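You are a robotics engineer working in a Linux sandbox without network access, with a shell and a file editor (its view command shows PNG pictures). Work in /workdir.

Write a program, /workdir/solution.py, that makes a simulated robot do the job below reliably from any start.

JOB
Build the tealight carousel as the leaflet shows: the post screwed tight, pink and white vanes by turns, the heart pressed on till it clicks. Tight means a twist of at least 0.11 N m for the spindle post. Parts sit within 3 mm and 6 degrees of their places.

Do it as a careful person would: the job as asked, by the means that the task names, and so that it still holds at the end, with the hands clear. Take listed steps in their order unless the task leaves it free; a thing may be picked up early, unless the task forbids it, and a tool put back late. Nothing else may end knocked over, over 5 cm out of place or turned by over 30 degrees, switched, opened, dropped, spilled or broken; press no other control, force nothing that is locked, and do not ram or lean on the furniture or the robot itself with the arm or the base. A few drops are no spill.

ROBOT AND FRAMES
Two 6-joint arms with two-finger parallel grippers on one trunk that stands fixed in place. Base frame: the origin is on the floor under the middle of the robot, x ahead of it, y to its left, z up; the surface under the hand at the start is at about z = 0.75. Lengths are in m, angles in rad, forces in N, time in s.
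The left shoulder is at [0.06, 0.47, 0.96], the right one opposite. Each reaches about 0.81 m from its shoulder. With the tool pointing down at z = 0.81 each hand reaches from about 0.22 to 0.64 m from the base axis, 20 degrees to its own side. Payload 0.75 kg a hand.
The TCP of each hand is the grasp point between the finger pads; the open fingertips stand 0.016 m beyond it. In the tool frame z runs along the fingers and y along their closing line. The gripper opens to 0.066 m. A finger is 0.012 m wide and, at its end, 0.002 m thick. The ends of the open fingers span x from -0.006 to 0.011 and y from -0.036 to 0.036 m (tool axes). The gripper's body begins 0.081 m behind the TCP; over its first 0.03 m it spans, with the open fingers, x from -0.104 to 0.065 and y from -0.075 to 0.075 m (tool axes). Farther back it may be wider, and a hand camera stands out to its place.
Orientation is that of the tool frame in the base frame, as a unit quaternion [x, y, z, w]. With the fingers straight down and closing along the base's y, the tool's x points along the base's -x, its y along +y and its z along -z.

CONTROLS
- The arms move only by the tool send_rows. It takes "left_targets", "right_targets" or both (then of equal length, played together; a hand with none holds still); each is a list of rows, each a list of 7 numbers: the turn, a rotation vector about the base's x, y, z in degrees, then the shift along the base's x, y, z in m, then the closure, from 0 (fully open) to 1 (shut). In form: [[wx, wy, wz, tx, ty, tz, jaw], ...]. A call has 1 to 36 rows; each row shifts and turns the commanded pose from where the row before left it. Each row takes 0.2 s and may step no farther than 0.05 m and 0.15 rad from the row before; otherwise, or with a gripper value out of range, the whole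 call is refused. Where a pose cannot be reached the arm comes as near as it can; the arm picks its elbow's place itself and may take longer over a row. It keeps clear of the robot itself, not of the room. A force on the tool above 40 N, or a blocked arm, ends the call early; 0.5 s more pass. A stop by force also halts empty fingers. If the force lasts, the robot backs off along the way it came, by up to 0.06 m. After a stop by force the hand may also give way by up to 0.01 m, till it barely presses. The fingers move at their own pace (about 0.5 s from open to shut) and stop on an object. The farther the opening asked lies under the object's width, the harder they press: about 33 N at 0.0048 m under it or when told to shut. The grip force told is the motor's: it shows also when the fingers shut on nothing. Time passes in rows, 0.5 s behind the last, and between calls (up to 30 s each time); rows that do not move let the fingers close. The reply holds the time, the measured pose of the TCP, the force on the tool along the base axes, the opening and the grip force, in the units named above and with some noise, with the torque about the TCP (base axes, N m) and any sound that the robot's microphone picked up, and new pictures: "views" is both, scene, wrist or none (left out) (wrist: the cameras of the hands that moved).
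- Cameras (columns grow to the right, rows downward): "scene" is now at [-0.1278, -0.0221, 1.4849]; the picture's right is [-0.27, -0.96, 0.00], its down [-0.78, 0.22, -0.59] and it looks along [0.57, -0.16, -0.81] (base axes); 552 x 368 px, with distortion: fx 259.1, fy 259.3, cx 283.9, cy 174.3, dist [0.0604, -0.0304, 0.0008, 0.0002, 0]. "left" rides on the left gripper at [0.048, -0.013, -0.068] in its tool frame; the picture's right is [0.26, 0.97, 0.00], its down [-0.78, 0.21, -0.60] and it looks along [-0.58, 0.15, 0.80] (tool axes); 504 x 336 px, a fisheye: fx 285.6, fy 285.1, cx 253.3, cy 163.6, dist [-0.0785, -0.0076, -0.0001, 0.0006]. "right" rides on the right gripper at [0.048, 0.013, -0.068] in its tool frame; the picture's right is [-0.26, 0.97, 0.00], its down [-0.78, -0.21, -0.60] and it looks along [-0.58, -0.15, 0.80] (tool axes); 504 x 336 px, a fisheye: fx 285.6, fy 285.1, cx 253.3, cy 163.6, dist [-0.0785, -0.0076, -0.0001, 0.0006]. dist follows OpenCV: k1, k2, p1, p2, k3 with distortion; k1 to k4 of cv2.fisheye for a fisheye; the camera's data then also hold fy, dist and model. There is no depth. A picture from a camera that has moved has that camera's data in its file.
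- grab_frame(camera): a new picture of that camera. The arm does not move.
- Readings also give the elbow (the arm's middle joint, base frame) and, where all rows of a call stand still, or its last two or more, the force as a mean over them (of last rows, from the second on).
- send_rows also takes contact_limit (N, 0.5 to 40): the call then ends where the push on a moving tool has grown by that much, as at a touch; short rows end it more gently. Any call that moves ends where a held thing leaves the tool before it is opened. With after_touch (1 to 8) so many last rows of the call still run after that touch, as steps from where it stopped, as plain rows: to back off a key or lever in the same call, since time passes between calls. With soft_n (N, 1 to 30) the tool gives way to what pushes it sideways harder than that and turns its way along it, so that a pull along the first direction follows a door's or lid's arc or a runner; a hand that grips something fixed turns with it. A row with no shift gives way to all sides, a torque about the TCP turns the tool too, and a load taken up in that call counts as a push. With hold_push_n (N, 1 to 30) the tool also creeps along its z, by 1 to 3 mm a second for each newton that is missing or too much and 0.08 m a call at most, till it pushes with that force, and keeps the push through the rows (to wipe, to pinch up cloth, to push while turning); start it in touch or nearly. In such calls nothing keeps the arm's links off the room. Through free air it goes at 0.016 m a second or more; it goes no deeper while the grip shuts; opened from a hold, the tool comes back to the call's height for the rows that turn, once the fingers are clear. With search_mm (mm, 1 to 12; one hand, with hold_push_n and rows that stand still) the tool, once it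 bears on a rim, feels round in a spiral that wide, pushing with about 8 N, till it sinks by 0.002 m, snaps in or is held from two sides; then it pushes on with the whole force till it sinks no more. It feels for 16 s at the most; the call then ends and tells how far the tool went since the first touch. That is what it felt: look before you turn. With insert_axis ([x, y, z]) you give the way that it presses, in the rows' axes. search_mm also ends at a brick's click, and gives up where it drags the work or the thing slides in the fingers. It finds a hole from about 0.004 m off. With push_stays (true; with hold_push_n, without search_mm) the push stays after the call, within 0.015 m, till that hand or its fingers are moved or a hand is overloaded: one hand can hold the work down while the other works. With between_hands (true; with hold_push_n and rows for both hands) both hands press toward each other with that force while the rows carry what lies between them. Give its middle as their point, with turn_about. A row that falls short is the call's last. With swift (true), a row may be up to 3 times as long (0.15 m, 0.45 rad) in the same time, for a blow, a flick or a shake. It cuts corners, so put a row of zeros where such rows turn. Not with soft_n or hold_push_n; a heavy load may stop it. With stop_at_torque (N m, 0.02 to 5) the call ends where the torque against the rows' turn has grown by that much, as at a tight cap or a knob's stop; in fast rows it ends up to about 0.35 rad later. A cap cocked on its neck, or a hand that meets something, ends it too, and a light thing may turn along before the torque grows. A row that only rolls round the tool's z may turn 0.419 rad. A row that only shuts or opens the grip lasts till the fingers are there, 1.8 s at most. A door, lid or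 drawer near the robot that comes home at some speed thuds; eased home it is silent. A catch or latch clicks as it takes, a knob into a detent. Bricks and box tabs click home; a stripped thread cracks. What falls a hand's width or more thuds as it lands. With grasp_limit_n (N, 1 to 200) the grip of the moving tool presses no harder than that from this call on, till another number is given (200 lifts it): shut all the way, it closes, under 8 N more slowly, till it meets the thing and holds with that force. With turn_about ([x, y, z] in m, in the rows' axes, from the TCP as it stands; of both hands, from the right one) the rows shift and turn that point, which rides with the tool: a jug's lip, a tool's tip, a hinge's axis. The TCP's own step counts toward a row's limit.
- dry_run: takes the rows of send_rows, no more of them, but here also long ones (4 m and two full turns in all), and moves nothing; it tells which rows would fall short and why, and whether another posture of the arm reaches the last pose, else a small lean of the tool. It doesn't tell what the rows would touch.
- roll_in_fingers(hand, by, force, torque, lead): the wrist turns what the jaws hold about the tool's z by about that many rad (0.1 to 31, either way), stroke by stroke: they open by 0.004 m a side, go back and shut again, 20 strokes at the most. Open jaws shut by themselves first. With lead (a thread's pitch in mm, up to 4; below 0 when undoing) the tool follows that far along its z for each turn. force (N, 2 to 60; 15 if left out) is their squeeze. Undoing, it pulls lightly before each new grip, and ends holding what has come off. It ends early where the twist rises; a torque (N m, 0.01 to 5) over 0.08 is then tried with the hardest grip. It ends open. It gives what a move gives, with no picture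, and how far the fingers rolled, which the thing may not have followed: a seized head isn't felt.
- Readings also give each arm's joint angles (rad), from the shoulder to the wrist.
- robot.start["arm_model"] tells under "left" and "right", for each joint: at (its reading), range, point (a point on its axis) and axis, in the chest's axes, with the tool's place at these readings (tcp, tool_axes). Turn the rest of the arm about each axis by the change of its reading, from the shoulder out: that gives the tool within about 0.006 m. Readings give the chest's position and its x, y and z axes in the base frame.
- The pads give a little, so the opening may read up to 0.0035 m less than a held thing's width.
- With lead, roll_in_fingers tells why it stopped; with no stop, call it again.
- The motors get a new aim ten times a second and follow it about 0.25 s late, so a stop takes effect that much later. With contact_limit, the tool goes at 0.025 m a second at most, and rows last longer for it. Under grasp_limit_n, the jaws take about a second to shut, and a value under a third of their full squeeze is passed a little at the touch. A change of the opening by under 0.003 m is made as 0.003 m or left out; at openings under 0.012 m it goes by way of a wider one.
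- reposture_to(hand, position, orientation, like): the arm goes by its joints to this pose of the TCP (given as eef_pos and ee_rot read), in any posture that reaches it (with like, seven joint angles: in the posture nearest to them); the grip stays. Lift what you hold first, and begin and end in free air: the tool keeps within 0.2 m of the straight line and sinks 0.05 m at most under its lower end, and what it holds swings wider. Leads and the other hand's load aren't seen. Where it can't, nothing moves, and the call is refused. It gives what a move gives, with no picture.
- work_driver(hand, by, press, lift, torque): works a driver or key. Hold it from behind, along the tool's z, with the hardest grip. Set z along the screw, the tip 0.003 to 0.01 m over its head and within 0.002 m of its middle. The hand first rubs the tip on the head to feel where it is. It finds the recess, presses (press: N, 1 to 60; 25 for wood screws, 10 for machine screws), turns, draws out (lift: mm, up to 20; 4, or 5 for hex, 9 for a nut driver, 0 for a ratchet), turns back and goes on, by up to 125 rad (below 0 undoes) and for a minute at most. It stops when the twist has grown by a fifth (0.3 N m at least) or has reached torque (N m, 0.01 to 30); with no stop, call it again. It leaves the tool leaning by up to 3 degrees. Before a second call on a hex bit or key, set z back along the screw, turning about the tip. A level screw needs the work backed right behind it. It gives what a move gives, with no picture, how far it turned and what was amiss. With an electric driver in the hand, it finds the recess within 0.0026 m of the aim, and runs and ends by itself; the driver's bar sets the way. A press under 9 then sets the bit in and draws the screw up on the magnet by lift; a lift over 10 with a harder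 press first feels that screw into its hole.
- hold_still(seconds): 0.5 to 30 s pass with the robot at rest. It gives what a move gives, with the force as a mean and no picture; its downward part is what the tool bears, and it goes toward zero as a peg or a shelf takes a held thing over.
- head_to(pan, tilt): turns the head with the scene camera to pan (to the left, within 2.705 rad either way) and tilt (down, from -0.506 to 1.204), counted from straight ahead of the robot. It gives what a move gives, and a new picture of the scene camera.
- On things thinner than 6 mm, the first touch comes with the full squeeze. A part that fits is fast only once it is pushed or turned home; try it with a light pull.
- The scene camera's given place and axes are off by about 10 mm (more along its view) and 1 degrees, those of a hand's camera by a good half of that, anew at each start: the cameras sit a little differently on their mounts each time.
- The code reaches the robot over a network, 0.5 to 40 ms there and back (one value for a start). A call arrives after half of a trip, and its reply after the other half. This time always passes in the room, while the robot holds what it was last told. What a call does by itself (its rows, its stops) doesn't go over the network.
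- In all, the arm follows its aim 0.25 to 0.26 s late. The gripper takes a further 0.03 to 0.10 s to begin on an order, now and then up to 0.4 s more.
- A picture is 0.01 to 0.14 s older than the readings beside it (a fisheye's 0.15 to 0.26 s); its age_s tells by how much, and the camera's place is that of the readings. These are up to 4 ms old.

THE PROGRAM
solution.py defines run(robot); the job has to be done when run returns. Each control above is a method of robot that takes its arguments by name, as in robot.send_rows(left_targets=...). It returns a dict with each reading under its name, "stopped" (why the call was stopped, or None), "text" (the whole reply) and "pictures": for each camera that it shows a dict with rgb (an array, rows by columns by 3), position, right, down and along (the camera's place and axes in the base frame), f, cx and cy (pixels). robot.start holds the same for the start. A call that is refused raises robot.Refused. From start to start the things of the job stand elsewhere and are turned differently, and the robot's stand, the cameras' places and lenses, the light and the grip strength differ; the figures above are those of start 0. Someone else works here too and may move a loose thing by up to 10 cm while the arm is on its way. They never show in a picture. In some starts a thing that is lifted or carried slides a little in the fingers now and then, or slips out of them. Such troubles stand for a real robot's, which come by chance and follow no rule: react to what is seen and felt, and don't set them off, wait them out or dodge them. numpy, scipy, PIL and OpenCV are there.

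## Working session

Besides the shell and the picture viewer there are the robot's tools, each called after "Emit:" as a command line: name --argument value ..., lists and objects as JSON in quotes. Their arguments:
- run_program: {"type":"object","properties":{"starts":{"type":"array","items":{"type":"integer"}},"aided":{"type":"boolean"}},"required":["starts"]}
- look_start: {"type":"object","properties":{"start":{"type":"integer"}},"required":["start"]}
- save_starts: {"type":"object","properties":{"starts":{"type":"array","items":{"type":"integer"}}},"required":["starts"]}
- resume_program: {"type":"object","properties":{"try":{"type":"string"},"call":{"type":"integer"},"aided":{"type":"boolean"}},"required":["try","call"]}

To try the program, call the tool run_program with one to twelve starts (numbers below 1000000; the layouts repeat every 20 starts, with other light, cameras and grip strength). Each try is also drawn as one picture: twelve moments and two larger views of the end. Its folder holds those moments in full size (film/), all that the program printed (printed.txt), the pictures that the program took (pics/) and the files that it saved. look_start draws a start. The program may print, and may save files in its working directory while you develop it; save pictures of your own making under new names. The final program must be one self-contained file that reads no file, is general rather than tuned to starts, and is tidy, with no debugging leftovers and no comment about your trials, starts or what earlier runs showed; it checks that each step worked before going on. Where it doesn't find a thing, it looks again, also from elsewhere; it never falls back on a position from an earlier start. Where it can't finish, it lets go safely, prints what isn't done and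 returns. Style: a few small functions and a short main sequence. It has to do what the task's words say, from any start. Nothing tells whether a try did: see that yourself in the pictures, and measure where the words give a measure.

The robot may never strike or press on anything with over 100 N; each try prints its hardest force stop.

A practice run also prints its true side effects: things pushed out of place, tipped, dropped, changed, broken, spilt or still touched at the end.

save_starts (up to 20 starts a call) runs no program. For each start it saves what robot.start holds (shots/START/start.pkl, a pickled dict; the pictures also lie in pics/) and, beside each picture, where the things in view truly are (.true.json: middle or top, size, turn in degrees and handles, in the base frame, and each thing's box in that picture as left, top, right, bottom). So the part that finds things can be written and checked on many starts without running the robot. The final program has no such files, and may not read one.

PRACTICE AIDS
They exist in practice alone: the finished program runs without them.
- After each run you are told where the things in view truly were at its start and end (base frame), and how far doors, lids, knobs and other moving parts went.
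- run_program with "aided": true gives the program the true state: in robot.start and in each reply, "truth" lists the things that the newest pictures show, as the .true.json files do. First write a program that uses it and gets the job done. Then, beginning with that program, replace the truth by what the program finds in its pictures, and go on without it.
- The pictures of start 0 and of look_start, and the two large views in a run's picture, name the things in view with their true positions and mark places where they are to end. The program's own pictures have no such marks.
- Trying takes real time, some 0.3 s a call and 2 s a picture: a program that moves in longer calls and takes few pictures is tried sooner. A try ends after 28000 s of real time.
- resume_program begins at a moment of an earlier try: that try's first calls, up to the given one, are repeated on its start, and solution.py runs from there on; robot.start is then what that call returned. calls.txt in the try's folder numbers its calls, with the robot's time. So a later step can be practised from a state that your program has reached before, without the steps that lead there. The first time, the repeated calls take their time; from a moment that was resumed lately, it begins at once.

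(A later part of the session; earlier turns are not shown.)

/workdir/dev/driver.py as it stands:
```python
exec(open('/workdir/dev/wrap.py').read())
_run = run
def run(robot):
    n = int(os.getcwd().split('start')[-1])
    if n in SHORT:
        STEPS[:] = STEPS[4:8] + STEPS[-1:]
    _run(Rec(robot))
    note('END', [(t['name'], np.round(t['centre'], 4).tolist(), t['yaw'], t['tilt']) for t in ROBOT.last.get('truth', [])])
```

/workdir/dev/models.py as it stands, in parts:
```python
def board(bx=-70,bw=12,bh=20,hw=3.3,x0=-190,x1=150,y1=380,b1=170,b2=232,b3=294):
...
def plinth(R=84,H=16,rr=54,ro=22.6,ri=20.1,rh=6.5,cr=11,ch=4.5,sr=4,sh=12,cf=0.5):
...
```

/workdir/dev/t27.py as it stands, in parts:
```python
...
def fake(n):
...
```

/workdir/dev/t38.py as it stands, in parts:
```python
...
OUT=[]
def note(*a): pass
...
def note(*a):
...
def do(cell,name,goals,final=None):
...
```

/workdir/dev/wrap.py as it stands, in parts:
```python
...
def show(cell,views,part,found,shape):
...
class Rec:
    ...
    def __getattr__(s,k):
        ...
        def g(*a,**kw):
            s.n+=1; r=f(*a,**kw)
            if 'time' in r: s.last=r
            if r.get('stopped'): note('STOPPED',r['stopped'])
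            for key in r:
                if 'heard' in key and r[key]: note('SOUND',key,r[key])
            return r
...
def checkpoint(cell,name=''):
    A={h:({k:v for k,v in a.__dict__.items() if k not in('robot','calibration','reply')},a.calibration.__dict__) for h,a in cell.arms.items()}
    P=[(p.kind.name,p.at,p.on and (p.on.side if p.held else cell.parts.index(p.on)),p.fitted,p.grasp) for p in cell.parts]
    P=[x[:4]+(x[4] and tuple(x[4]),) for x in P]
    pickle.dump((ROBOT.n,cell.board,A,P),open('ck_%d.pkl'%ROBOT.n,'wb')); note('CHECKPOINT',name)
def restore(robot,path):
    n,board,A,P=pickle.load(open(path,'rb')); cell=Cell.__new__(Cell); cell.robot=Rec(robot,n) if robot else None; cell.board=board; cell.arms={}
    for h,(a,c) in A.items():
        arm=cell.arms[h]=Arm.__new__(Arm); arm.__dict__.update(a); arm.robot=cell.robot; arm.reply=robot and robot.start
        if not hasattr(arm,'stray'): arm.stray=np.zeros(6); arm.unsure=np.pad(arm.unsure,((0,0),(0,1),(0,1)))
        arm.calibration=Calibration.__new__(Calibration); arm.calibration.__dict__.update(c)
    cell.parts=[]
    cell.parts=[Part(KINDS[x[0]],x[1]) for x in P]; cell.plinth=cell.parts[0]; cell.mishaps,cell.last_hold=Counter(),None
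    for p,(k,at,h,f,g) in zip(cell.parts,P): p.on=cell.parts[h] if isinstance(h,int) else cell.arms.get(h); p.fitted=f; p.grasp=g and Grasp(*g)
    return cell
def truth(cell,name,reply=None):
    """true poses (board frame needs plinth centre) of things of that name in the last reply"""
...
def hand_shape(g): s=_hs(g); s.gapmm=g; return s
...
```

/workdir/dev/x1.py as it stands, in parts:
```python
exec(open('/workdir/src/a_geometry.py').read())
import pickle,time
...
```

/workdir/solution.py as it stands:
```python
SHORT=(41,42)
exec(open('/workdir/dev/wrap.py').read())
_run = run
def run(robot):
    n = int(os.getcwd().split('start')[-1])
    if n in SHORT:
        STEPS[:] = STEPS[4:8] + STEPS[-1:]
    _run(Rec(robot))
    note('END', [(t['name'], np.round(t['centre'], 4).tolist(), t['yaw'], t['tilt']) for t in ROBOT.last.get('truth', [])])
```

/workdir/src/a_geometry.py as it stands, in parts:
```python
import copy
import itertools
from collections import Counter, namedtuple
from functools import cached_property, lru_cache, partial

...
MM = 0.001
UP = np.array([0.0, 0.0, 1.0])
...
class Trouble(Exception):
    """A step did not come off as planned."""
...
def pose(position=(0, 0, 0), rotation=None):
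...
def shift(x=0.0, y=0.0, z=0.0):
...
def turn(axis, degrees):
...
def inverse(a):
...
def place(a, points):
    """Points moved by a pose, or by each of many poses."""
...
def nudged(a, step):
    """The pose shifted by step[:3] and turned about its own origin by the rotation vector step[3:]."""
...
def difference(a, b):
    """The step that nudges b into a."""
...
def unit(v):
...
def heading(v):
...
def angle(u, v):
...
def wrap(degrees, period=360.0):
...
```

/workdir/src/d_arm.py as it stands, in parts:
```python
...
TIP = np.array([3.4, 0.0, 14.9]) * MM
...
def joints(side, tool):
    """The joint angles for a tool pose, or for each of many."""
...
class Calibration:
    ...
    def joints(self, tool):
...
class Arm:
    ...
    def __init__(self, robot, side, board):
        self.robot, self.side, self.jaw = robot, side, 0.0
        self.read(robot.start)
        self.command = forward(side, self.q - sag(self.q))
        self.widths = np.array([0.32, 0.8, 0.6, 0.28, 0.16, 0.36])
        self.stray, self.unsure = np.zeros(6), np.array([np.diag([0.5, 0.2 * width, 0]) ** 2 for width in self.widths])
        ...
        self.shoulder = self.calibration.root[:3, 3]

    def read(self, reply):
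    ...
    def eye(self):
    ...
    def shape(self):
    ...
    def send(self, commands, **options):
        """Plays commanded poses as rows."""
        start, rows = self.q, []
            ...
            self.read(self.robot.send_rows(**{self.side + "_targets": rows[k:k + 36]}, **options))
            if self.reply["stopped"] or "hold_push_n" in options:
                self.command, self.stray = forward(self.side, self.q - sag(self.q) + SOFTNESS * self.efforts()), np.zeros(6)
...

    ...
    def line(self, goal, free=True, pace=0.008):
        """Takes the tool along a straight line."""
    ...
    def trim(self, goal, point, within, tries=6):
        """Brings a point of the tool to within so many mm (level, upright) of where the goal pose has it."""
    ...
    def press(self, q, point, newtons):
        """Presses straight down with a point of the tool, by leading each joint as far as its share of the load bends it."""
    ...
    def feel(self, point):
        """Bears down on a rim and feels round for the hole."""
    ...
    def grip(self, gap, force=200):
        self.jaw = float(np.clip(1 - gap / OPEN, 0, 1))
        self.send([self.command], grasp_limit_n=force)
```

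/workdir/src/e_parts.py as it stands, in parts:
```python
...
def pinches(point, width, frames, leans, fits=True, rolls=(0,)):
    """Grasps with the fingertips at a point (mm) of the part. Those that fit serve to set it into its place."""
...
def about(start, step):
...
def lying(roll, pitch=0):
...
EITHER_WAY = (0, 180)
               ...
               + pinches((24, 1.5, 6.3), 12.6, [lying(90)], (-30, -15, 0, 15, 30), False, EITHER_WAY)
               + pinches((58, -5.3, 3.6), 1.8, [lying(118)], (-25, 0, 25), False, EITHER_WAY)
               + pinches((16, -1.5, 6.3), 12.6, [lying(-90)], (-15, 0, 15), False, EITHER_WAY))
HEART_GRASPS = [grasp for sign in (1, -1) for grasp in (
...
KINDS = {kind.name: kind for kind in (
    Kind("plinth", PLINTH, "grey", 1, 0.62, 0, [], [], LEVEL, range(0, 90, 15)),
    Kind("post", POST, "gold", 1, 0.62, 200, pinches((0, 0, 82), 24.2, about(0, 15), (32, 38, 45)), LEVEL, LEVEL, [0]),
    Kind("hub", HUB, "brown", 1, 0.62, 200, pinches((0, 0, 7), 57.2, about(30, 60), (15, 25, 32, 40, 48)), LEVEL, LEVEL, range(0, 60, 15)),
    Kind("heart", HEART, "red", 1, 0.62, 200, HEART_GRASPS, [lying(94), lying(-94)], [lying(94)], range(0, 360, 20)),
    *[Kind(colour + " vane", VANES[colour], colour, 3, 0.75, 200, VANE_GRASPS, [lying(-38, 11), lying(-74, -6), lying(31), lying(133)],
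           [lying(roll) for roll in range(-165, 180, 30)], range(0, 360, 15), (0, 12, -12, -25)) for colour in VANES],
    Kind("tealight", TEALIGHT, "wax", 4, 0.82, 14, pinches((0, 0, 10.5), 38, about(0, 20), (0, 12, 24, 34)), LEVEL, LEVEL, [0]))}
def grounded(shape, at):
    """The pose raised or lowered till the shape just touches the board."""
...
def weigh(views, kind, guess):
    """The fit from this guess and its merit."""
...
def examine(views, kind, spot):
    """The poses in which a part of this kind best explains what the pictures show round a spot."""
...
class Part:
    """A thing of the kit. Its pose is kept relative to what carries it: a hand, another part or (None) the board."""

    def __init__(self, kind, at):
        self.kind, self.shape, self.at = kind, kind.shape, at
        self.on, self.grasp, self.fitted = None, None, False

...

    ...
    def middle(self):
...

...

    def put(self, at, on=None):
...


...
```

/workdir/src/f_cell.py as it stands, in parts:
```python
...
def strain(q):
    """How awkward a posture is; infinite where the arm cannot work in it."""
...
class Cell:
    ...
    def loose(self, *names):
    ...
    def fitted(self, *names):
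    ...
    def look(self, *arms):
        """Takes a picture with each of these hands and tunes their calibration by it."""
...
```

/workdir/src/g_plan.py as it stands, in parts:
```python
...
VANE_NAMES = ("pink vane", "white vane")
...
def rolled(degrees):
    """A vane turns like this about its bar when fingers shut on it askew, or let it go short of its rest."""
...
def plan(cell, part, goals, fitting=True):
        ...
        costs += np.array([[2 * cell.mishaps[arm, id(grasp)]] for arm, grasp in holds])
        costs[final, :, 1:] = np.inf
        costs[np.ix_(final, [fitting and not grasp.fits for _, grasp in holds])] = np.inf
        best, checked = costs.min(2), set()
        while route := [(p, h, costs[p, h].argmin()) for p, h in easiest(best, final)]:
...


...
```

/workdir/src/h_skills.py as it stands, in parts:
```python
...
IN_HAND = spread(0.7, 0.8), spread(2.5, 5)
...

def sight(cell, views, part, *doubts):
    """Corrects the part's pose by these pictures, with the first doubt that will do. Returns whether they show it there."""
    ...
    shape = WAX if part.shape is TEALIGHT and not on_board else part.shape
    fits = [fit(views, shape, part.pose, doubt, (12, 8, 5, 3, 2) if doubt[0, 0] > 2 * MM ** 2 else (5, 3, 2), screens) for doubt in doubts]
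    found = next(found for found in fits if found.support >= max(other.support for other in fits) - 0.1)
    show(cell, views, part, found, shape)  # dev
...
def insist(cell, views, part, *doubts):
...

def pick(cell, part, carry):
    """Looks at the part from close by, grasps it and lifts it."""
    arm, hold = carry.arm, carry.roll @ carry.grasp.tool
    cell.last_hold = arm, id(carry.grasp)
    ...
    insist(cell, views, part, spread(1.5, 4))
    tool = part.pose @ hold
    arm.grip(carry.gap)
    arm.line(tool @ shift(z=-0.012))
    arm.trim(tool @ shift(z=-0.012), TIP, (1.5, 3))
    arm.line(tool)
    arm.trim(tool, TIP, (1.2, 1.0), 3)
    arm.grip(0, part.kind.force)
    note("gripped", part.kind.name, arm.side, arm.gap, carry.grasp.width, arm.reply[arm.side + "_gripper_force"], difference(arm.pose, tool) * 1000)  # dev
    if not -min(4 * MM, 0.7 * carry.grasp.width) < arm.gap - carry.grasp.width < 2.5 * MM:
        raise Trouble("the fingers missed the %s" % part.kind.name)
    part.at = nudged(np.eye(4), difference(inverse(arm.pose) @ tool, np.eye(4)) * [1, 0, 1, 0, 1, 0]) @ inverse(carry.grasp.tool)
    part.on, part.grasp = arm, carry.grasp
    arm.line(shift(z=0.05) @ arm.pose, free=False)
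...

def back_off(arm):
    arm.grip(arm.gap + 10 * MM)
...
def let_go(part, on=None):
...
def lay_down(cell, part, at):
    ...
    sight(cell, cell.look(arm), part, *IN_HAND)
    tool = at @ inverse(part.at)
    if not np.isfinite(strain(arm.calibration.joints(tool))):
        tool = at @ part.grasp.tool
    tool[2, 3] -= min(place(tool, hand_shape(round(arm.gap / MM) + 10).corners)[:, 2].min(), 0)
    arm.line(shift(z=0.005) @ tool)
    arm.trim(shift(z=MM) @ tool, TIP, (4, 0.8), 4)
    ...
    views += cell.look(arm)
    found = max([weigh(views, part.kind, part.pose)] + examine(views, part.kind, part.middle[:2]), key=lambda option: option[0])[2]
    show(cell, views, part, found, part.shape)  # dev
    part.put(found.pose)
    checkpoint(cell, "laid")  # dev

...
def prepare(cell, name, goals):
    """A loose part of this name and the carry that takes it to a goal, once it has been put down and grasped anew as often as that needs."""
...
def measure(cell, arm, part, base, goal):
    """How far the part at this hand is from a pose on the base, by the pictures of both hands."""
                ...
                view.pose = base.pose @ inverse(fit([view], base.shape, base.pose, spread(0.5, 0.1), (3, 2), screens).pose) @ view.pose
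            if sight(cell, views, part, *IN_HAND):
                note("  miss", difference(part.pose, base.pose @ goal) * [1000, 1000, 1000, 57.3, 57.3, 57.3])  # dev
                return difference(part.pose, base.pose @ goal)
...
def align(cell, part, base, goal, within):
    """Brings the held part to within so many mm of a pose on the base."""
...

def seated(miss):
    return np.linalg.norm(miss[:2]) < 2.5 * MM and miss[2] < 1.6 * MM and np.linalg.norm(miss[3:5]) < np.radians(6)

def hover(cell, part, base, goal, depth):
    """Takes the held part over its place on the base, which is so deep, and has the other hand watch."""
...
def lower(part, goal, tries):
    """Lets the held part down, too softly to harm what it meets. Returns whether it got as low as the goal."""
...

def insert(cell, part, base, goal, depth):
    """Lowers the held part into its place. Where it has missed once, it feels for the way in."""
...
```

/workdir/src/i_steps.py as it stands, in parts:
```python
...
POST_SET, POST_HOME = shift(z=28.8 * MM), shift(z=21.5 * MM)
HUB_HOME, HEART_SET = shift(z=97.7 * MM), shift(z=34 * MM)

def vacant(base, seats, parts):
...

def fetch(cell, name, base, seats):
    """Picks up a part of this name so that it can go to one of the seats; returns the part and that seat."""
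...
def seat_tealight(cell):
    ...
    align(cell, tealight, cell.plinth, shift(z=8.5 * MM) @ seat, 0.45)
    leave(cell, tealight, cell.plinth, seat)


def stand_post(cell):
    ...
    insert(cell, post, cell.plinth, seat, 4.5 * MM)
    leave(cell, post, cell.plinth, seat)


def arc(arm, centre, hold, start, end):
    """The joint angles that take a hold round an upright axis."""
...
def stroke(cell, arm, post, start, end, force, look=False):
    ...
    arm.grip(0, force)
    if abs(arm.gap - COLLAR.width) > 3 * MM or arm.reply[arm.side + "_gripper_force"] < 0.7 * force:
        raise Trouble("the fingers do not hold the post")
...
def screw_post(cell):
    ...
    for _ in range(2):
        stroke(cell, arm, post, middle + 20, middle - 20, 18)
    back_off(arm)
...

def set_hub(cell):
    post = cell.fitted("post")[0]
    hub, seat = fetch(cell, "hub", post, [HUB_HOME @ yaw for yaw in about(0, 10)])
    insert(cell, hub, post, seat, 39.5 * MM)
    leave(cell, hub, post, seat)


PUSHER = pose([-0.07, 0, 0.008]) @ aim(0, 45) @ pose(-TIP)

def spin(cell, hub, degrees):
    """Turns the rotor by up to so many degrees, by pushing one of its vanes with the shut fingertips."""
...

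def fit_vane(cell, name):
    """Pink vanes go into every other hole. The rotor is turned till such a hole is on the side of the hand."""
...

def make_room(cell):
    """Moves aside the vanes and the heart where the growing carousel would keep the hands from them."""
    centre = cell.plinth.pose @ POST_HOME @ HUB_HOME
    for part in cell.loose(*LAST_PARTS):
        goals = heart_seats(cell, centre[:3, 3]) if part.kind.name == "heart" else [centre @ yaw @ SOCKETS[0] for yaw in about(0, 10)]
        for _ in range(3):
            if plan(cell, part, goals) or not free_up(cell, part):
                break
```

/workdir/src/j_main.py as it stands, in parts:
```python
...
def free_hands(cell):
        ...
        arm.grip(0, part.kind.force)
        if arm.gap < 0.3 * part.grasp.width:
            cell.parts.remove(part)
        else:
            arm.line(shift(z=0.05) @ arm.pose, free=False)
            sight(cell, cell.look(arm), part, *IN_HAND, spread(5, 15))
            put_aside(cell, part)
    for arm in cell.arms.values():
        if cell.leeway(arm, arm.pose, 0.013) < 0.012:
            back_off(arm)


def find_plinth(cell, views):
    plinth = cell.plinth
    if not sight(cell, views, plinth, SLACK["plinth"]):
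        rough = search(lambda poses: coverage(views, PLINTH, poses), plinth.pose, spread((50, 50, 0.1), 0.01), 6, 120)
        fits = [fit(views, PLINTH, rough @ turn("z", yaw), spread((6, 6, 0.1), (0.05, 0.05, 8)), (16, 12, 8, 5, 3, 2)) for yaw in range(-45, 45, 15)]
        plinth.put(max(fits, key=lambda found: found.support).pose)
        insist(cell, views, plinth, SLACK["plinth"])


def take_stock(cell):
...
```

```bash
cd /workdir && cp -r src /tmp/src_033 && python - <<'EOF'
import re
def sub(f,a,b):
    s=open(f).read(); assert s.count(a)==1,(f,a,s.count(a)); open(f,'w').write(s.replace(a,b))
E='src/e_parts.py'
sub(E,'''               + pinches((58, -5.3, 3.6), 1.8, [lying(118)], (-25, 0, 25), False, EITHER_WAY)
               + pinches((16, -1.5, 6.3), 12.6, [lying(-90)], (-15, 0, 15), False, EITHER_WAY))''',
'''               + pinches((0, 0, -5.5), 7, [lying(180) @ turn("z", 90)], (-60, -45, -30, 0, 30, 45, 60), False, EITHER_WAY))''')
sub(E,'''[lying(-38, 11), lying(-74, -6), lying(31), lying(133)],''','''[lying(-38, 11), lying(-74, -6), lying(-100, -13), lying(170)],''')
sub(E,'''(0, 12, -12, -25))''','''(0, 12, -12))''')
G='src/g_plan.py'
sub(G,'''        costs[final, :, 1:] = np.inf
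''','''        costs[final, :, 1:] = np.inf
        costs[:, [abs(grasp.tool[0, 1]) > 0.9 for _, grasp in holds], 1:] = np.inf
''')
D='src/d_arm.py'
sub(D,'''        self.send([self.command], grasp_limit_n=force)''','''        for _ in range(3):
            self.send([self.command], grasp_limit_n=force)
            if gap or self.reply[self.side + "_gripper_force"] > 0.6 * min(force, 20):
                break''')
H='src/h_skills.py'
sub(H,'''def pick(cell, part, carry):
    """Looks at the part from close by, grasps it and lifts it."""
    arm, hold''','''def close_in(part, arm, grasp, tool):
    """Brings the open fingers round the part, straight along their length, and shuts them."""
    arm.line(tool @ shift(z=-0.012))
    arm.trim(tool @ shift(z=-0.012), TIP, (1.5, 3))
    arm.line(tool)
    arm.trim(tool, TIP, (1.2, 1.0), 3)
    arm.grip(0, part.kind.force)
    note("gripped", part.kind.name, arm.side, arm.gap, grasp.width, arm.reply[arm.side + "_gripper_force"], difference(arm.pose, tool) * 1000)  # dev
    if not -4 * MM < arm.gap - grasp.width < 2.5 * MM:
        raise Trouble("the fingers missed the %s" % part.kind.name)
    part.at = nudged(np.eye(4), difference(inverse(arm.pose) @ tool, np.eye(4)) * [1, 0, 1, 0, 1, 0]) @ inverse(grasp.tool)
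    part.on, part.grasp = arm, grasp


def take_hold(cell, part, carry):
    """Looks at the part from close by and grasps it."""
    arm, hold''')
s=open(H).read()
a=s.index('    tool = part.pose @ hold\n'); b=s.index('def back_off')
s=s[:a]+'''    arm.grip(carry.gap)
    close_in(part, arm, carry.grasp, part.pose @ hold)


def pick(cell, part, carry):
    take_hold(cell, part, carry)
    carry.arm.line(shift(z=0.05) @ carry.arm.pose, free=False)
    insist(cell, cell.look(carry.arm), part, *IN_HAND)


'''+s[b:]
a=s.index('    tool = at @ inverse(part.at)\n'); b=s.index('    arm.line(shift(z=0.005) @ tool)')
s=s[:a]+'''    tool, hand = at @ inverse(part.at), hand_shape(round(arm.gap / MM) + 10).corners
    if not np.isfinite(strain(arm.calibration.joints(tool))) or place(tool, hand)[:, 2].min() < -3 * MM:
        tool = at @ part.grasp.tool
    tool[2, 3] -= place(tool, np.r_[hand, place(part.at, part.shape.corners)])[:, 2].min()
'''+s[b:]
a=s.index('    found = max([weigh(views'); b=s.index('    checkpoint(cell, "laid")')
s=s[:a]+'''    options = [weigh(views, part.kind, part.pose)] + examine(views, part.kind, part.middle[:2])
    found = max(options, key=lambda option: option[0])[2]
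    show(cell, views, part, found, part.shape)  # dev
    if found.support < part.kind.sure - 0.1:
        raise Trouble("the %s has not stayed where it was put" % part.kind.name)
    part.put(found.pose)
'''+s[b:]
a=s.index('def insert(')
s=s[:a]+'''def entered(miss, depth):
    return np.linalg.norm(miss[:2]) < 2.5 * MM and miss[2] < depth - 2 * MM


def insert(cell, part, base, goal, depth):
    """Gets the held part into the mouth of its place. A hand that meets the rim slides on outward, so it aims a little short."""
    arm = part.on
    hover(cell, part, base, goal, depth)
    for attempt in range(6):
        short = 0.8 * MM * unit((arm.shoulder - base.middle) * [1, 1, 0]) @ base.pose[:3, :3]
        align(cell, part, base, pose(short + (depth + 2.2 * MM) * UP) @ goal, 0.5)
        checkpoint(cell, "aligned")  # dev
        if not lower(part, base.pose @ shift(z=depth - 3.5 * MM) @ goal, 3) and attempt >= 2 * (part.shape is POST):
            if not entered(measure(cell, arm, part, base, goal), depth):
                arm.feel(part.at[:3, 3])
        miss = measure(cell, arm, part, base, goal)
        if entered(miss, depth):
            return
        arm.line(shift(z=depth + 0.008 - miss[2]) @ arm.pose, free=False)
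    raise Trouble("the %s does not go in" % part.kind.name)


def bear_down(part, forces, done):
    """Presses on the held part with one force after the other till it is done, and eases off."""
    arm = part.on
    for newtons in forces:
        if done():
            break
        arm.press(arm.q, part.at[:3, 3], newtons)
        note("    press", newtons, part.pose[:3, 3] * 1000, arm.reply[arm.side + "_mean force"])  # dev
    arm.press(arm.q, part.at[:3, 3], 0.4)


def leave(cell, part, base, goal, within=1.6):
    """Lets the part go. Returns whether it sits in its place, no more than so many mm too high."""
    arm = part.on
    let_go(part, base)
    miss = measure(cell, arm, part, base, goal)
    part.fitted = np.linalg.norm(miss[:2]) < 2.5 * MM and miss[2] < within * MM and np.linalg.norm(miss[3:5]) < np.radians(6)
    note("DONE" if part.fitted else "NOT SEATED", part.kind.name, part.at[:3, 3] * 1000, truth(cell, part.kind.name), truth(cell, "plinth"))  # dev
    checkpoint(cell, part.kind.name)  # dev
    return part.fitted


def push_home(cell, part, base, goal):
    """Sinks a part that has entered its place. Where it binds, the fingers let go and take a fresh hold."""
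    arm = part.on
    for _ in range(3):
        if not lower(part, base.pose @ goal, 2):
            bear_down(part, (2, 5, 8), lambda: part.pose[2, 3] < (base.pose @ goal)[2, 3] + 0.5 * MM)
        if leave(cell, part, base, goal):
            return
        close_in(part, arm, part.grasp, part.pose @ part.grasp.tool)
    raise Trouble("the %s does not sit in its place" % part.kind.name)
'''
a=s.index('def seated('); b=s.index('def hover(')
s=s[:a]+s[b:]
open(H,'w').write(s)
I='src/i_steps.py'
sub(I,'HUB_HOME, HEART_SET = shift(z=97.7 * MM), shift(z=34 * MM)','HUB_HOME, HEART_HOME = shift(z=97.7 * MM), shift(z=24.1 * MM)')
sub(I,'''    leave(cell, tealight, cell.plinth, seat)
''','''    if not leave(cell, tealight, cell.plinth, seat):
        raise Trouble("the tealight does not sit in its ring")
''')
sub(I,'''    leave(cell, post, cell.plinth, seat)''','''    push_home(cell, post, cell.plinth, seat)''')
sub(I,''' or arm.reply[arm.side + "_gripper_force"] < 0.7 * force:''',''' or arm.reply[arm.side + "_gripper_force"] < force - 5:''')
sub(I,'middle - 20, 18)','middle - 20, 19)')
sub(I,'''def set_hub(cell):
    post = cell.fitted("post")[0]
    hub, seat = fetch(cell, "hub", post, [HUB_HOME @ yaw for yaw in about(0, 10)])
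    insert(cell, hub, post, seat, 39.5 * MM)
    leave(cell, hub, post, seat)
''','''def set_hub(cell):
    """The hub is set so that a hole faces each arm as nearly as can be."""
    post = cell.fitted("post")[0]
    between = np.mean([heading(post.middle - arm.shoulder) for arm in cell.arms.values()]) - heading(post.pose[:3, 0])
    hub, seat = fetch(cell, "hub", post, [HUB_HOME @ turn("z", between) @ yaw for yaw in about(30, 60)])
    insert(cell, hub, post, seat, 39.5 * MM)
    push_home(cell, hub, post, seat)
''')
s=open(I).read()
a=s.index('def fit_vane('); b=s.index('def make_room')
s=s[:a]+'''def vane_seats(cell, centre):
    """Where a vane sits when it points at a shoulder: there the pushes of that arm do not turn the hub."""
    return [pose(centre) @ turn("z", heading(arm.shoulder - centre)) @ SOCKETS[0] for arm in cell.arms.values()]


def present(cell, hub, holes, wanted):
    """Turns the rotor till one of the holes points the wanted way, keeping a vane on the near side to turn it by."""
    vanes = cell.fitted(*VANE_NAMES)

    def way(hole):
        return wrap(wanted - heading((hub.pose @ hole)[:3, 0]))

    def effort(hole):
        return abs(way(hole)) + 9 * max(min((abs(wrap(heading(-vane.pose[:3, 0]) + way(hole))) for vane in vanes), default=0) - 90, 0)

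    for _ in range(7):
        hole = min(holes, key=effort)
        if not vanes or abs(way(hole)) < 16:
            return hole
        spin(cell, hub, way(hole))
    raise Trouble("the rotor does not stay where it is turned")


def fit_vane(cell, name):
    """Pink vanes go into every other hole, white ones into the rest."""
    hub, vanes = cell.fitted("hub")[0], cell.fitted(*VANE_NAMES)
    holes = vacant(hub, SOCKETS, vanes)
    if vanes and name == "pink vane":
        holes = [hole for hole in holes if abs(angle(hole[:3, 0], vanes[0].at[:3, 0]) - 120) < 30]
    vane, carry = prepare(cell, name, vane_seats(cell, hub.pose[:3, 3]))
    begun = [hole for hole in holes if vane.on is hub and entered(difference(vane.at, hole), 13 * MM)]
    hole = begun[0] if begun else present(cell, hub, holes, heading(carry.to[:3, 0]))
    if begun:
        take_hold(cell, vane, carry)
    else:
        pick(cell, vane, carry)
        insert(cell, vane, hub, hole, 13 * MM)
    push_home(cell, vane, hub, hole)


def heart_seats(cell, centre):
    return [pose(centre) @ pose(rotation=cell.plinth.pose[:3, :3]) @ HEART_HOME @ yaw for yaw in about(90, 180)]


def press_heart(cell):
    """Presses the heart on ever harder till it clicks, and checks that it is down once the fingers are off it."""
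    hub = cell.fitted("hub")[0]
    heart, seat = fetch(cell, "heart", hub, inverse(hub.pose) @ heart_seats(cell, hub.pose[:3, 3]))
    insert(cell, heart, hub, seat, 15 * MM)
    arm = heart.on
    for _ in range(3):
        arm.heard.clear()
        bear_down(heart, (2, 5, 8, 11, 13, 15, 17, 20), lambda: "snap" in arm.heard)
        clicked = "snap" in arm.heard
        if leave(cell, heart, hub, inverse(hub.pose) @ pose(heart.pose[:3, 3] * UP + hub.pose[:3, 3] * [1, 1, 0]) if False else seat, 1.1 if clicked else 0.5):
            return
        close_in(heart, arm, heart.grasp, heart.pose @ heart.grasp.tool)
    raise Trouble("the heart does not click home")


'''.replace("inverse(hub.pose) @ pose(heart.pose[:3, 3] * UP + hub.pose[:3, 3] * [1, 1, 0]) if False else seat","seat")+s[b:]
s=s.replace('''        goals = heart_seats(cell, centre[:3, 3]) if part.kind.name == "heart" else [centre @ yaw @ SOCKETS[0] for yaw in about(0, 10)]
''','''        goals = (heart_seats if part.kind.name == "heart" else vane_seats)(cell, centre)
''').replace('centre = cell.plinth.pose @ POST_HOME @ HUB_HOME\n','centre = (cell.plinth.pose @ POST_HOME @ HUB_HOME)[:3, 3]\n')
open(I,'w').write(s)
sub(D,'''self.robot, self.side, self.jaw = robot, side, 0.0
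''','''self.robot, self.side, self.jaw, self.heard = robot, side, 0.0, set()
''')
sub(D,'''            if self.reply["stopped"] or "hold_push_n" in options:''','''            self.heard |= set(re.findall(r"\\w+", str(self.reply.get("heard", ""))))
            if self.reply["stopped"] or "hold_push_n" in options:''')
sub('src/a_geometry.py','import itertools\n','import itertools\nimport re\n')
EOF
cat dev/t38.py
```

```text
"""offline: whole plan incl. make_room on the detected layouts"""
exec(open('/workdir/dev/t27.py').read().split("def do(")[0])
OUT=[]
def note(*a): pass
def pick(cell,part,carry):
    st=max(strain(carry.arm.calibration.rough_joints(np.array([part.pose@carry.roll@carry.grasp.tool,carry.to@carry.grasp.tool]))))
    OUT.append(carry.arm.side[0].upper()+'t'*int(carry.gap<carry.grasp.width+.008 and carry.gap<OPEN)+'!'*int(st>2))
def lay_down(cell,p,at):
    OUT.append('>'); p.put(max([at@rolled(-r) for r in p.kind.rolls],key=lambda a:max(a[2,:3]@r[2,:3] for r in p.kind.rests)))
_ca=free_up
def free_up(cell,p):
    OUT.append('[%s@%d,%d:'%(p.kind.name[0],*p.middle[:2]*1000)); r=_ca(cell,p); OUT.append(']'); return r
def note(*a):
    if a[0]=='clear away': OUT.append(a[1][:2])
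def do(cell,name,goals,final=None):
    OUT.append(' '+name[0])
    try: p,c=prepare(cell,name,goals); pick(cell,p,c); p.put(final if final is not None else c.to)
    except Trouble: OUT.append('FAIL'); p=cell.loose(name)[0]; p.put(goals[0])
    p.fitted=True
for n in map(int,sys.argv[1:]):
    cell=fake(n); t0=time.time(); OUT.clear(); cell.mishaps=Counter()
    cell.plinth=Part(KINDS['plinth'],np.eye(4)); cell.parts=[cell.plinth]+cell.parts
    for k in range(4): do(cell,'tealight',[r@y for r in vacant(cell.plinth,RINGS,cell.fitted('tealight')) for y in about(0,20)])
    OUT.append(' '); make_room(cell); do(cell,'post',[POST_SET@y for y in about(0,15)],POST_HOME)
    H=POST_HOME@HUB_HOME; do(cell,'hub',[H@y for y in about(0,10)],H)
    for k,name in zip((0,2,4,1,3,5),sorted(VANE_NAMES*3)): do(cell,name,[H@y@SOCKETS[0] for y in about(0,10)],H@SOCKETS[k])
    do(cell,'heart',heart_seats(cell,H[:3,3]))
    print(n,''.join(OUT),'%.0fs'%(time.time()-t0),flush=True)
```

```bash
cd /workdir && python - <<'EOF'
def sub(f,a,b):
    s=open(f).read(); assert s.count(a)==1,(f,a,s.count(a)); open(f,'w').write(s.replace(a,b))
def between(f,a,b,new):
    s=open(f).read(); i=s.index(a); j=s.index(b,i) if b else len(s); open(f,'w').write(s[:i]+new+s[j:])
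E,H,I,J='src/e_parts.py','src/h_skills.py','src/i_steps.py','src/j_main.py'
sub(E,'self.on, self.grasp, self.fitted = None, None, False','self.on, self.grasp, self.begun, self.fitted = None, None, None, False')
sub(E,'''a hand, another part or (None) the board."""''','''a hand, another part or (None) the board.

    Once it has entered its place it is not lifted again; begun then tells how to take hold of it and where it is to go.
    """''')
sub(H,'def sight(cell, views, part, *doubts):','def sight(cell, views, part, *doubts, or_at=()):')
sub(H,'''    fits = [fit(views, shape, part.pose, doubt, (12, 8, 5, 3, 2) if doubt[0, 0] > 2 * MM ** 2 else (5, 3, 2), screens) for doubt in doubts]
''','''    fits = [fit(views, shape, guess, doubt, (12, 8, 5, 3, 2) if doubt[0, 0] > 2 * MM ** 2 else (5, 3, 2), screens)
            for doubt in doubts for guess in (*or_at, part.pose)]
''')
sub(H,'''            if sight(cell, views, part, *IN_HAND):
                note("  miss"''','''            if sight(cell, views, part, *IN_HAND, or_at=[] if part.held else [base.pose @ goal]):
                note("  miss"''')
between(H,'def insert(','def bear_down(','''def insert(cell, part, base, goal, depth):
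    """Gets the held part into the mouth of its place. A hand that meets the rim slides on outward, so it aims a little short."""
    arm = part.on
    carry = Carry(arm, part.grasp, min(part.grasp.width + 10 * MM, OPEN), np.eye(4), goal, True)

    def entered(miss):
        part.begun = carry if np.linalg.norm(miss[:2]) < 3 * MM and miss[2] < depth - 2 * MM else None
        return part.begun

    hover(cell, part, base, goal, depth)
    for attempt in range(6):
        short = 0.8 * MM * unit((arm.shoulder - base.middle) * [1, 1, 0]) @ base.pose[:3, :3]
        align(cell, part, base, pose(short + (depth + 2.2 * MM) * UP) @ goal, 0.5)
        checkpoint(cell, "aligned")  # dev
        lower(part, base.pose @ shift(z=depth - 3.5 * MM) @ goal, 3)
        if not entered(difference(part.pose, base.pose @ goal)) and (attempt > 1 or part.shape is not POST):
            arm.feel(part.at[:3, 3])
            entered(difference(part.pose, base.pose @ goal))
        miss = measure(cell, arm, part, base, goal)
        if entered(miss):
            return
        arm.line(shift(z=depth + 0.008 - miss[2]) @ arm.pose, free=False)
    raise Trouble("the %s does not go in" % part.kind.name)


''')
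between(H,'def entered(miss, depth)','def insert(','')
between(I,'def fetch(','def arc(','''def engage(cell, name, base, seats, depth, choose=None):
    """Brings a part of this name into the mouth of a seat, unless one was left there. Returns it, still held, and the seat."""
    for part in cell.loose(name):
        if part.begun:
            take_hold(cell, part, part.begun)
            return part, part.begun.to
    part, carry = prepare(cell, name, seats)
    seat = choose(carry.to) if choose else inverse(base.pose) @ carry.to
    pick(cell, part, carry)
    insert(cell, part, base, seat, depth)
    return part, seat


def seat_tealight(cell):
    rings = vacant(cell.plinth, RINGS, cell.fitted("tealight"))
    tealight, carry = prepare(cell, "tealight", [cell.plinth.pose @ ring @ yaw for ring in rings for yaw in about(0, 20)])
    seat = inverse(cell.plinth.pose) @ carry.to
    pick(cell, tealight, carry)
    hover(cell, tealight, cell.plinth, seat, 6.4 * MM)
    align(cell, tealight, cell.plinth, shift(z=8.5 * MM) @ seat, 0.45)
    if not leave(cell, tealight, cell.plinth, seat):
        raise Trouble("the tealight does not sit in its ring")


def stand_post(cell):
    post, seat = engage(cell, "post", cell.plinth, [cell.plinth.pose @ POST_SET @ yaw for yaw in about(0, 15)], 4.5 * MM)
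    push_home(cell, post, cell.plinth, seat)


''')
between(I,'    between = np.mean','    push_home(cell, hub','''    between = turn("z", np.mean([heading(post.middle - arm.shoulder) for arm in cell.arms.values()]))
    hub, seat = engage(cell, "hub", post, [pose(post.pose[:3, 3]) @ HUB_HOME @ between @ yaw for yaw in about(30, 60)], 39.5 * MM)
''')
sub(I,'''def present(cell, hub, holes, wanted):
    """Turns the rotor till one of the holes points the wanted way,''','''def present(cell, hub, holes, seat):
    """Turns the rotor till one of the holes stands near the seat,''')
sub(I,'wrap(wanted - heading(','wrap(heading(seat[:3, 0]) - heading(')
between(I,'    vane, carry = prepare(cell, name, vane_seats','    push_home(cell, vane','''    vane, hole = engage(cell, name, hub, vane_seats(cell, hub.pose[:3, 3]), 13 * MM, partial(present, cell, hub, holes))
''')
between(I,'    heart, seat = fetch(','def make_room','''    for arm in cell.arms.values():
        arm.heard.clear()
    heart, seat = engage(cell, "heart", hub, heart_seats(cell, hub.pose[:3, 3]), 15 * MM)
    arm = heart.on
    for _ in range(3):
        bear_down(heart, (2, 5, 8, 11, 13, 15, 17, 20), lambda: "snap" in arm.heard)
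        if leave(cell, heart, hub, seat, within=1.1 if "snap" in arm.heard else 0.5):
            return
        arm.heard.clear()
        close_in(heart, arm, heart.grasp, heart.pose @ heart.grasp.tool)
    raise Trouble("the heart does not click home")


''')
sub(J,'''        if arm.gap < 0.3 * part.grasp.width:
            cell.parts.remove(part)
''','''        if arm.gap < 0.3 * part.grasp.width:
            cell.parts.remove(part)
        elif part.begun:
            let_go(part, cell.plinth if part.kind.name not in LAST_PARTS else cell.fitted("hub")[0])
''')
W='dev/wrap.py'
sub(W,'''            if 'time' in r: s.last=r
''','''            if 'time' in r: s.last=r
            if k=='send_rows': pickle.dump((s.n,kw,{x:y for x,y in r.items() if x not in('pictures','text')}),open('calls.pkl','ab'))
''')
sub(W,"for k,v in a.__dict__.items() if k not in('robot','calibration','reply')","for k,v in a.__dict__.items() if k not in('robot','calibration','reply')")
sub(W,"        if not hasattr(arm,'stray')","        arm.heard=set()\n        if not hasattr(arm,'stray')")
sub('dev/t38.py',"[H@y for y in about(0,10)],H)","[H@y for y in about(30,60)],H)")
sub('dev/t38.py',"[H@y@SOCKETS[0] for y in about(0,10)]","vane_seats(cell,H[:3,3])")
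sub('dev/t38.py',"    OUT.append('>'); p.put(max([at@rolled(-r) for r in p.kind.rolls],key=lambda a:max(a[2,:3]@r[2,:3] for r in p.kind.rests)))",
"""    at=max([at@rolled(-r) for r in p.kind.rolls],key=lambda a:max(a[2,:3]@r[2,:3] for r in p.kind.rests))
    if 'vane' in p.kind.name and abs(heading(at[2,[2,1]])+100)<3: at=grounded(p.shape,pose(at[:3,3])@turn('z',heading(at[:3,0]))@lying(-74,-6))
    OUT.append('>'+('%d'%heading(at[2,[2,1]]) if 'vane' in p.kind.name else '')); p.put(at)""")
EOF
export OMP_NUM_THREADS=1; (python dev/t38.py 0 1 2 3 4 5 6 7 8 9 > /tmp/a.txt 2>&1 &  python dev/t38.py 10 11 12 13 14 15 16 17 18 19 > /tmp/b.txt 2>&1; wait); cat /tmp/a.txt /tmp/b.txt; sed -n 1,14p dev/t27.py
```

```text
0  tR tR tR tR  pL hR pR>-74R>-38R pL>-38R pR>-38R wR>-38R wL!>-38L wL>-38L hR>R 12s
1  tL tR tL tR [p@0,-176:piR>-74] pL hR pR pL>-38L pR>-74L>-38L wL>-38L wR>-38L wL>-38L hR>L>L 7s
2  tL tR tL tL [p@-41,-141:piR>-74][w@-12,119:whL>-74] pL hR pL pR>-38R pR>-38R wL>-38L wL>-38L wR hR 9s
3  tL tR tR tL  pL hR pR>-74R>-38R pL>-38L pR>-38R wL>-38L wL>-38L wR>-38R hR>R 9s
4  tL tL tL tL  pL hR pR>-38R pL pR>-38L wL>-38L wL>-38L wR>-38L hL 6s
5  tL tL tL tL [w@-53,145:] pL hR pR>-38L pL pR>-38R wL>-38L wR>-38R w[w@-53,145:]FAIL hR! 22s
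6  tL tL tL tR [h@134,75:][p@-19,-139:piR>-74] pL hR pL>-38L pR>-38R pR>-38R wR>-38R wL>-38L wL hLt>L 11s
7  tL tR tL tR  pL hR pL>-38L pR pRt wLt>-74L>-38L wR>-38R wL hR 12s
8  tR tR tR tR [h@22,-122:heR>][w@41,-241:piR>-38][w@41,-241:whR>-74] pL hR pL>-38L pR>-38R pR>-38R wR>-38R wL>-38L wL>-38R hR>R 16s
9  tL tL tL tL  pL hR>L pL>-38L pR pRt>-38R wL>-38L wL>-38L wR>-38L hR>L 9s
10  tL tL tL tL  pL hR pL>-38L pRt! pR>-38R wLt>-38L wL>-38L wR>-38R hR>L 8s
11  tR tR tR tR  pL hR pL>-38L pR>-38R pR>-38R wL>-38L wR wLt>-74L>-38L hR 7s
12  tL tR tR tR  pL hR pL>-38R pRt>-38R>-38R pR wR>-38R wL>-38L wL>-38L hR 12s
13  tR tR tR tL [w@-47,144:whRt!>-74] pL hR pR>-38R pR>-38R pL>-38L wR>-38R wL>-38L wR>-38R hR 8s
14  tL tR tR tR [w@24,153:] pL hR pRt!>-38R pR>-38R pL>-38L wL>-74L>-38L wL>-38L wR>-38R hR 10s
15  tL tR tL tL  pL hR pR>-38R pL pRt>-38R wL>-38L wL>-38L wR>-38L hR>L 6s
16  tL tL tL tL [h@113,35:heLt>] pL hR pL>-38L pR>-38L pRt>-38R wL>-38L wL>-38L wR>-38L hL>L 7s
17  tL tL tL tL [h@124,28:poL>][h@124,28:heL>] pL hR pL>-38L pR>-38L pRt>-38R wL>-38L wL>-38L wR! hR>L 8s
18  tR tL tL tR [h@25,-111:heR>] pL hR pL pR pRt>-38R wL>-38L wR>-38R wL hR>R 7s
19  tL tL tL tR  pL hR pL>-38L pRt>-38L pRt>-38R wL>-38L wL>-74L>-38L wR>-38R hR 14s
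exec(open('/workdir/dev/replay.py').read())
import sys
def fake(n):
    fn=f'/workdir/d4/cell{n}.pkl'
    if not os.path.exists(fn):
        cell=replay(survey_path(n))[0]; pickle.dump({h:(a.calibration.state,a.calibration.root,a.calibration.mount,a.reply) for h,a in cell.arms.items()},open(fn,'wb'))
    D=pickle.load(open(fn,'rb')); cell=Cell.__new__(Cell); cell.arms={}
    for h in SHOULDERS:
        a=Arm.__new__(Arm); a.side=h; a.read(D[h][3]); a.calibration=Calibration(h,np.eye(4),D[h][2]); a.calibration.state,a.calibration.root=D[h][:2]; a.shoulder=a.calibration.root[:3,3]; cell.arms[h]=a
    cell.parts=[Part(KINDS[k],a) for k,a in pickle.load(open(f'/workdir/d4/parts{n}.pkl','rb'))]
    return cell
def do(cell,p,goals):
    s=''
    for k in range(5):
```

```bash
cd /workdir && python - <<'EOF'
def sub(f,a,b):
    s=open(f).read(); assert s.count(a)==1,(f,a,s.count(a)); open(f,'w').write(s.replace(a,b))
sub('src/e_parts.py','''               + pinches((0, 0, -5.5)''','''               + pinches((58, -5.3, 3.6), 1.8, [lying(118)], (-25, 0, 25), False, EITHER_WAY)
               + pinches((0, 0, -5.5)''')
sub('src/h_skills.py','if not -4 * MM < arm.gap','if not -min(4 * MM, 0.7 * grasp.width) < arm.gap')
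EOF
cat > dev/t42.py <<'EOF'
exec(open('/workdir/dev/t38.py').read().split("for n in map")[0])
for roll in (169,131):
  for xy,yaw in (((-140,-340),20),((-100,60),100),((80,-200),200),((60,250),290),((-20,-130),45)):
    cell=fake(4); OUT.clear(); cell.mishaps=Counter(); cell.plinth=Part(KINDS['plinth'],np.eye(4)); v=Part(KINDS['pink vane'],grounded(VANES['pink'],shift(xy[0]*MM,xy[1]*MM)@turn('z',yaw)@lying(roll)))
    cell.parts=[cell.plinth,v]; H=POST_HOME@HUB_HOME
    do(cell,'pink vane',vane_seats(cell,H[:3,3])); print(roll,xy,''.join(OUT),flush=True)
EOF
export OMP_NUM_THREADS=1; (python dev/t38.py 5 7 10 13 14 > /tmp/a.txt 2>&1 &  python dev/t42.py > /tmp/b.txt 2>&1; wait); cat /tmp/a.txt /tmp/b.txt; python - <<'EOF'
exec(open('/workdir/dev/t27.py').read().split("def do(")[0])
for p in fake(5).parts: print(p.kind.name,p.pose[:3,3]*1000,'%d %d'%(heading(p.pose[:3,0]),heading(p.pose[2,[2,1]])))
EOF
```

```text
5  tL tL tL tL [w@-53,145:whL>-74] pL hR pR>-38L pL pR>-38R wL>-38L wR>-38R wL>-38L hR! 10s
7  tL tR tL tR  pL hR pL>-38L pR pRt wL>-74L>-38L wR>-38R wL hR 10s
10  tL tL tL tL  pL hR pL>-38L pRt! pR>-38R wLt>-38L wL>-38L wR>-38R hR>L 12s
13  tR tR tR tL [w@-47,144:whRt!>-74] pL hR pR>-38R pR>-38R pL>-38L wR>-38R wL>-38L wR>-38R hR 13s
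14  tL tR tR tR [w@24,153:] pL hR pR>-74R>-38R pR>-38R pL>-38L wL>-74L>-38L wL>-38L wR>-38R hR 13s
169 (-140, -340)  pR>-74L>-38L
169 (-100, 60)  pL>-74L>-38L
169 (80, -200)  pR>170R>-74L>-38L
169 (60, 250)  pL>170L>-74L>-38L
169 (-20, -130)  p[p@5,-104:piR>170]R>-74L>-38L
131 (-140, -340)  pR>170L>-74L>-38L
131 (-100, 60)  pL>170L>-74L>-38L
131 (80, -200)  pRt>170R>-74L>-38L
131 (60, 250)  pL>170L>-74L>-38L
131 (-20, -130)  p[p@6,-105:piR!>170]R>170L>-74L>-38L
post [ 90.123 150.855   0.467] -29 0
hub [  80.112 -329.584    0.619] 27 0
heart [  -1.743 -143.706    9.806] -93 94
pink vane [  11.924 -157.932    8.621] -4 -75
pink vane [-70.21  232.64   22.311] 0 0
pink vane [-103.258 -264.963    7.386] -112 -74
white vane [101.202 298.698   9.101] -164 -74
white vane [ -69.928 -232.11    20.99 ] 0 0
white vane [-88.244 138.589   7.556] 7 -74
tealight [-151.235  119.613    0.106] 11 0
tealight [-173.771  -19.488   -0.366] -11 1
tealight [-140.205   45.638   -0.053] -9 1
tealight [-181.585 -161.149   -0.205] 3 0
```

```bash
cd /workdir && cat > dev/build.py <<'EOF'
import glob,ast,builtins,sys,re
src=''.join(open(f).read() for f in sorted(glob.glob('/workdir/src/*.py')))
out=''.join(l for l in src.splitlines(True) if not l.rstrip().endswith('# dev'))
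open('/workdir/final.py','w').write(out)
t=ast.parse(out); defined=set(dir(builtins)); used={}
for n in ast.walk(t):
    if isinstance(n,(ast.FunctionDef,ast.ClassDef)): defined.add(n.name)
    elif isinstance(n,ast.arg): defined.add(n.arg)
    elif isinstance(n,ast.alias): defined.add(n.asname or n.name)
    elif isinstance(n,ast.ExceptHandler) and n.name: defined.add(n.name)
    elif isinstance(n,ast.Name): (used.setdefault(n.id,0) if isinstance(n.ctx,ast.Load) else defined.add(n.id))
    elif isinstance(n,ast.Attribute): used.setdefault('.'+n.attr,0)
print('undefined',[u for u in used if u[0]!='.' and u not in defined])
print('unused',[d for d in defined-set(dir(builtins)) if d not in used and '.'+d not in used and not d.startswith('_') and d!='run'])
print(len(out.splitlines()),'lines; longest',max(map(len,out.splitlines())))
EOF
python dev/build.py; (echo "SHORT=()"; cat dev/driver.py) > solution.py
```

```text
undefined []
unused []
1587 lines; longest 157
```

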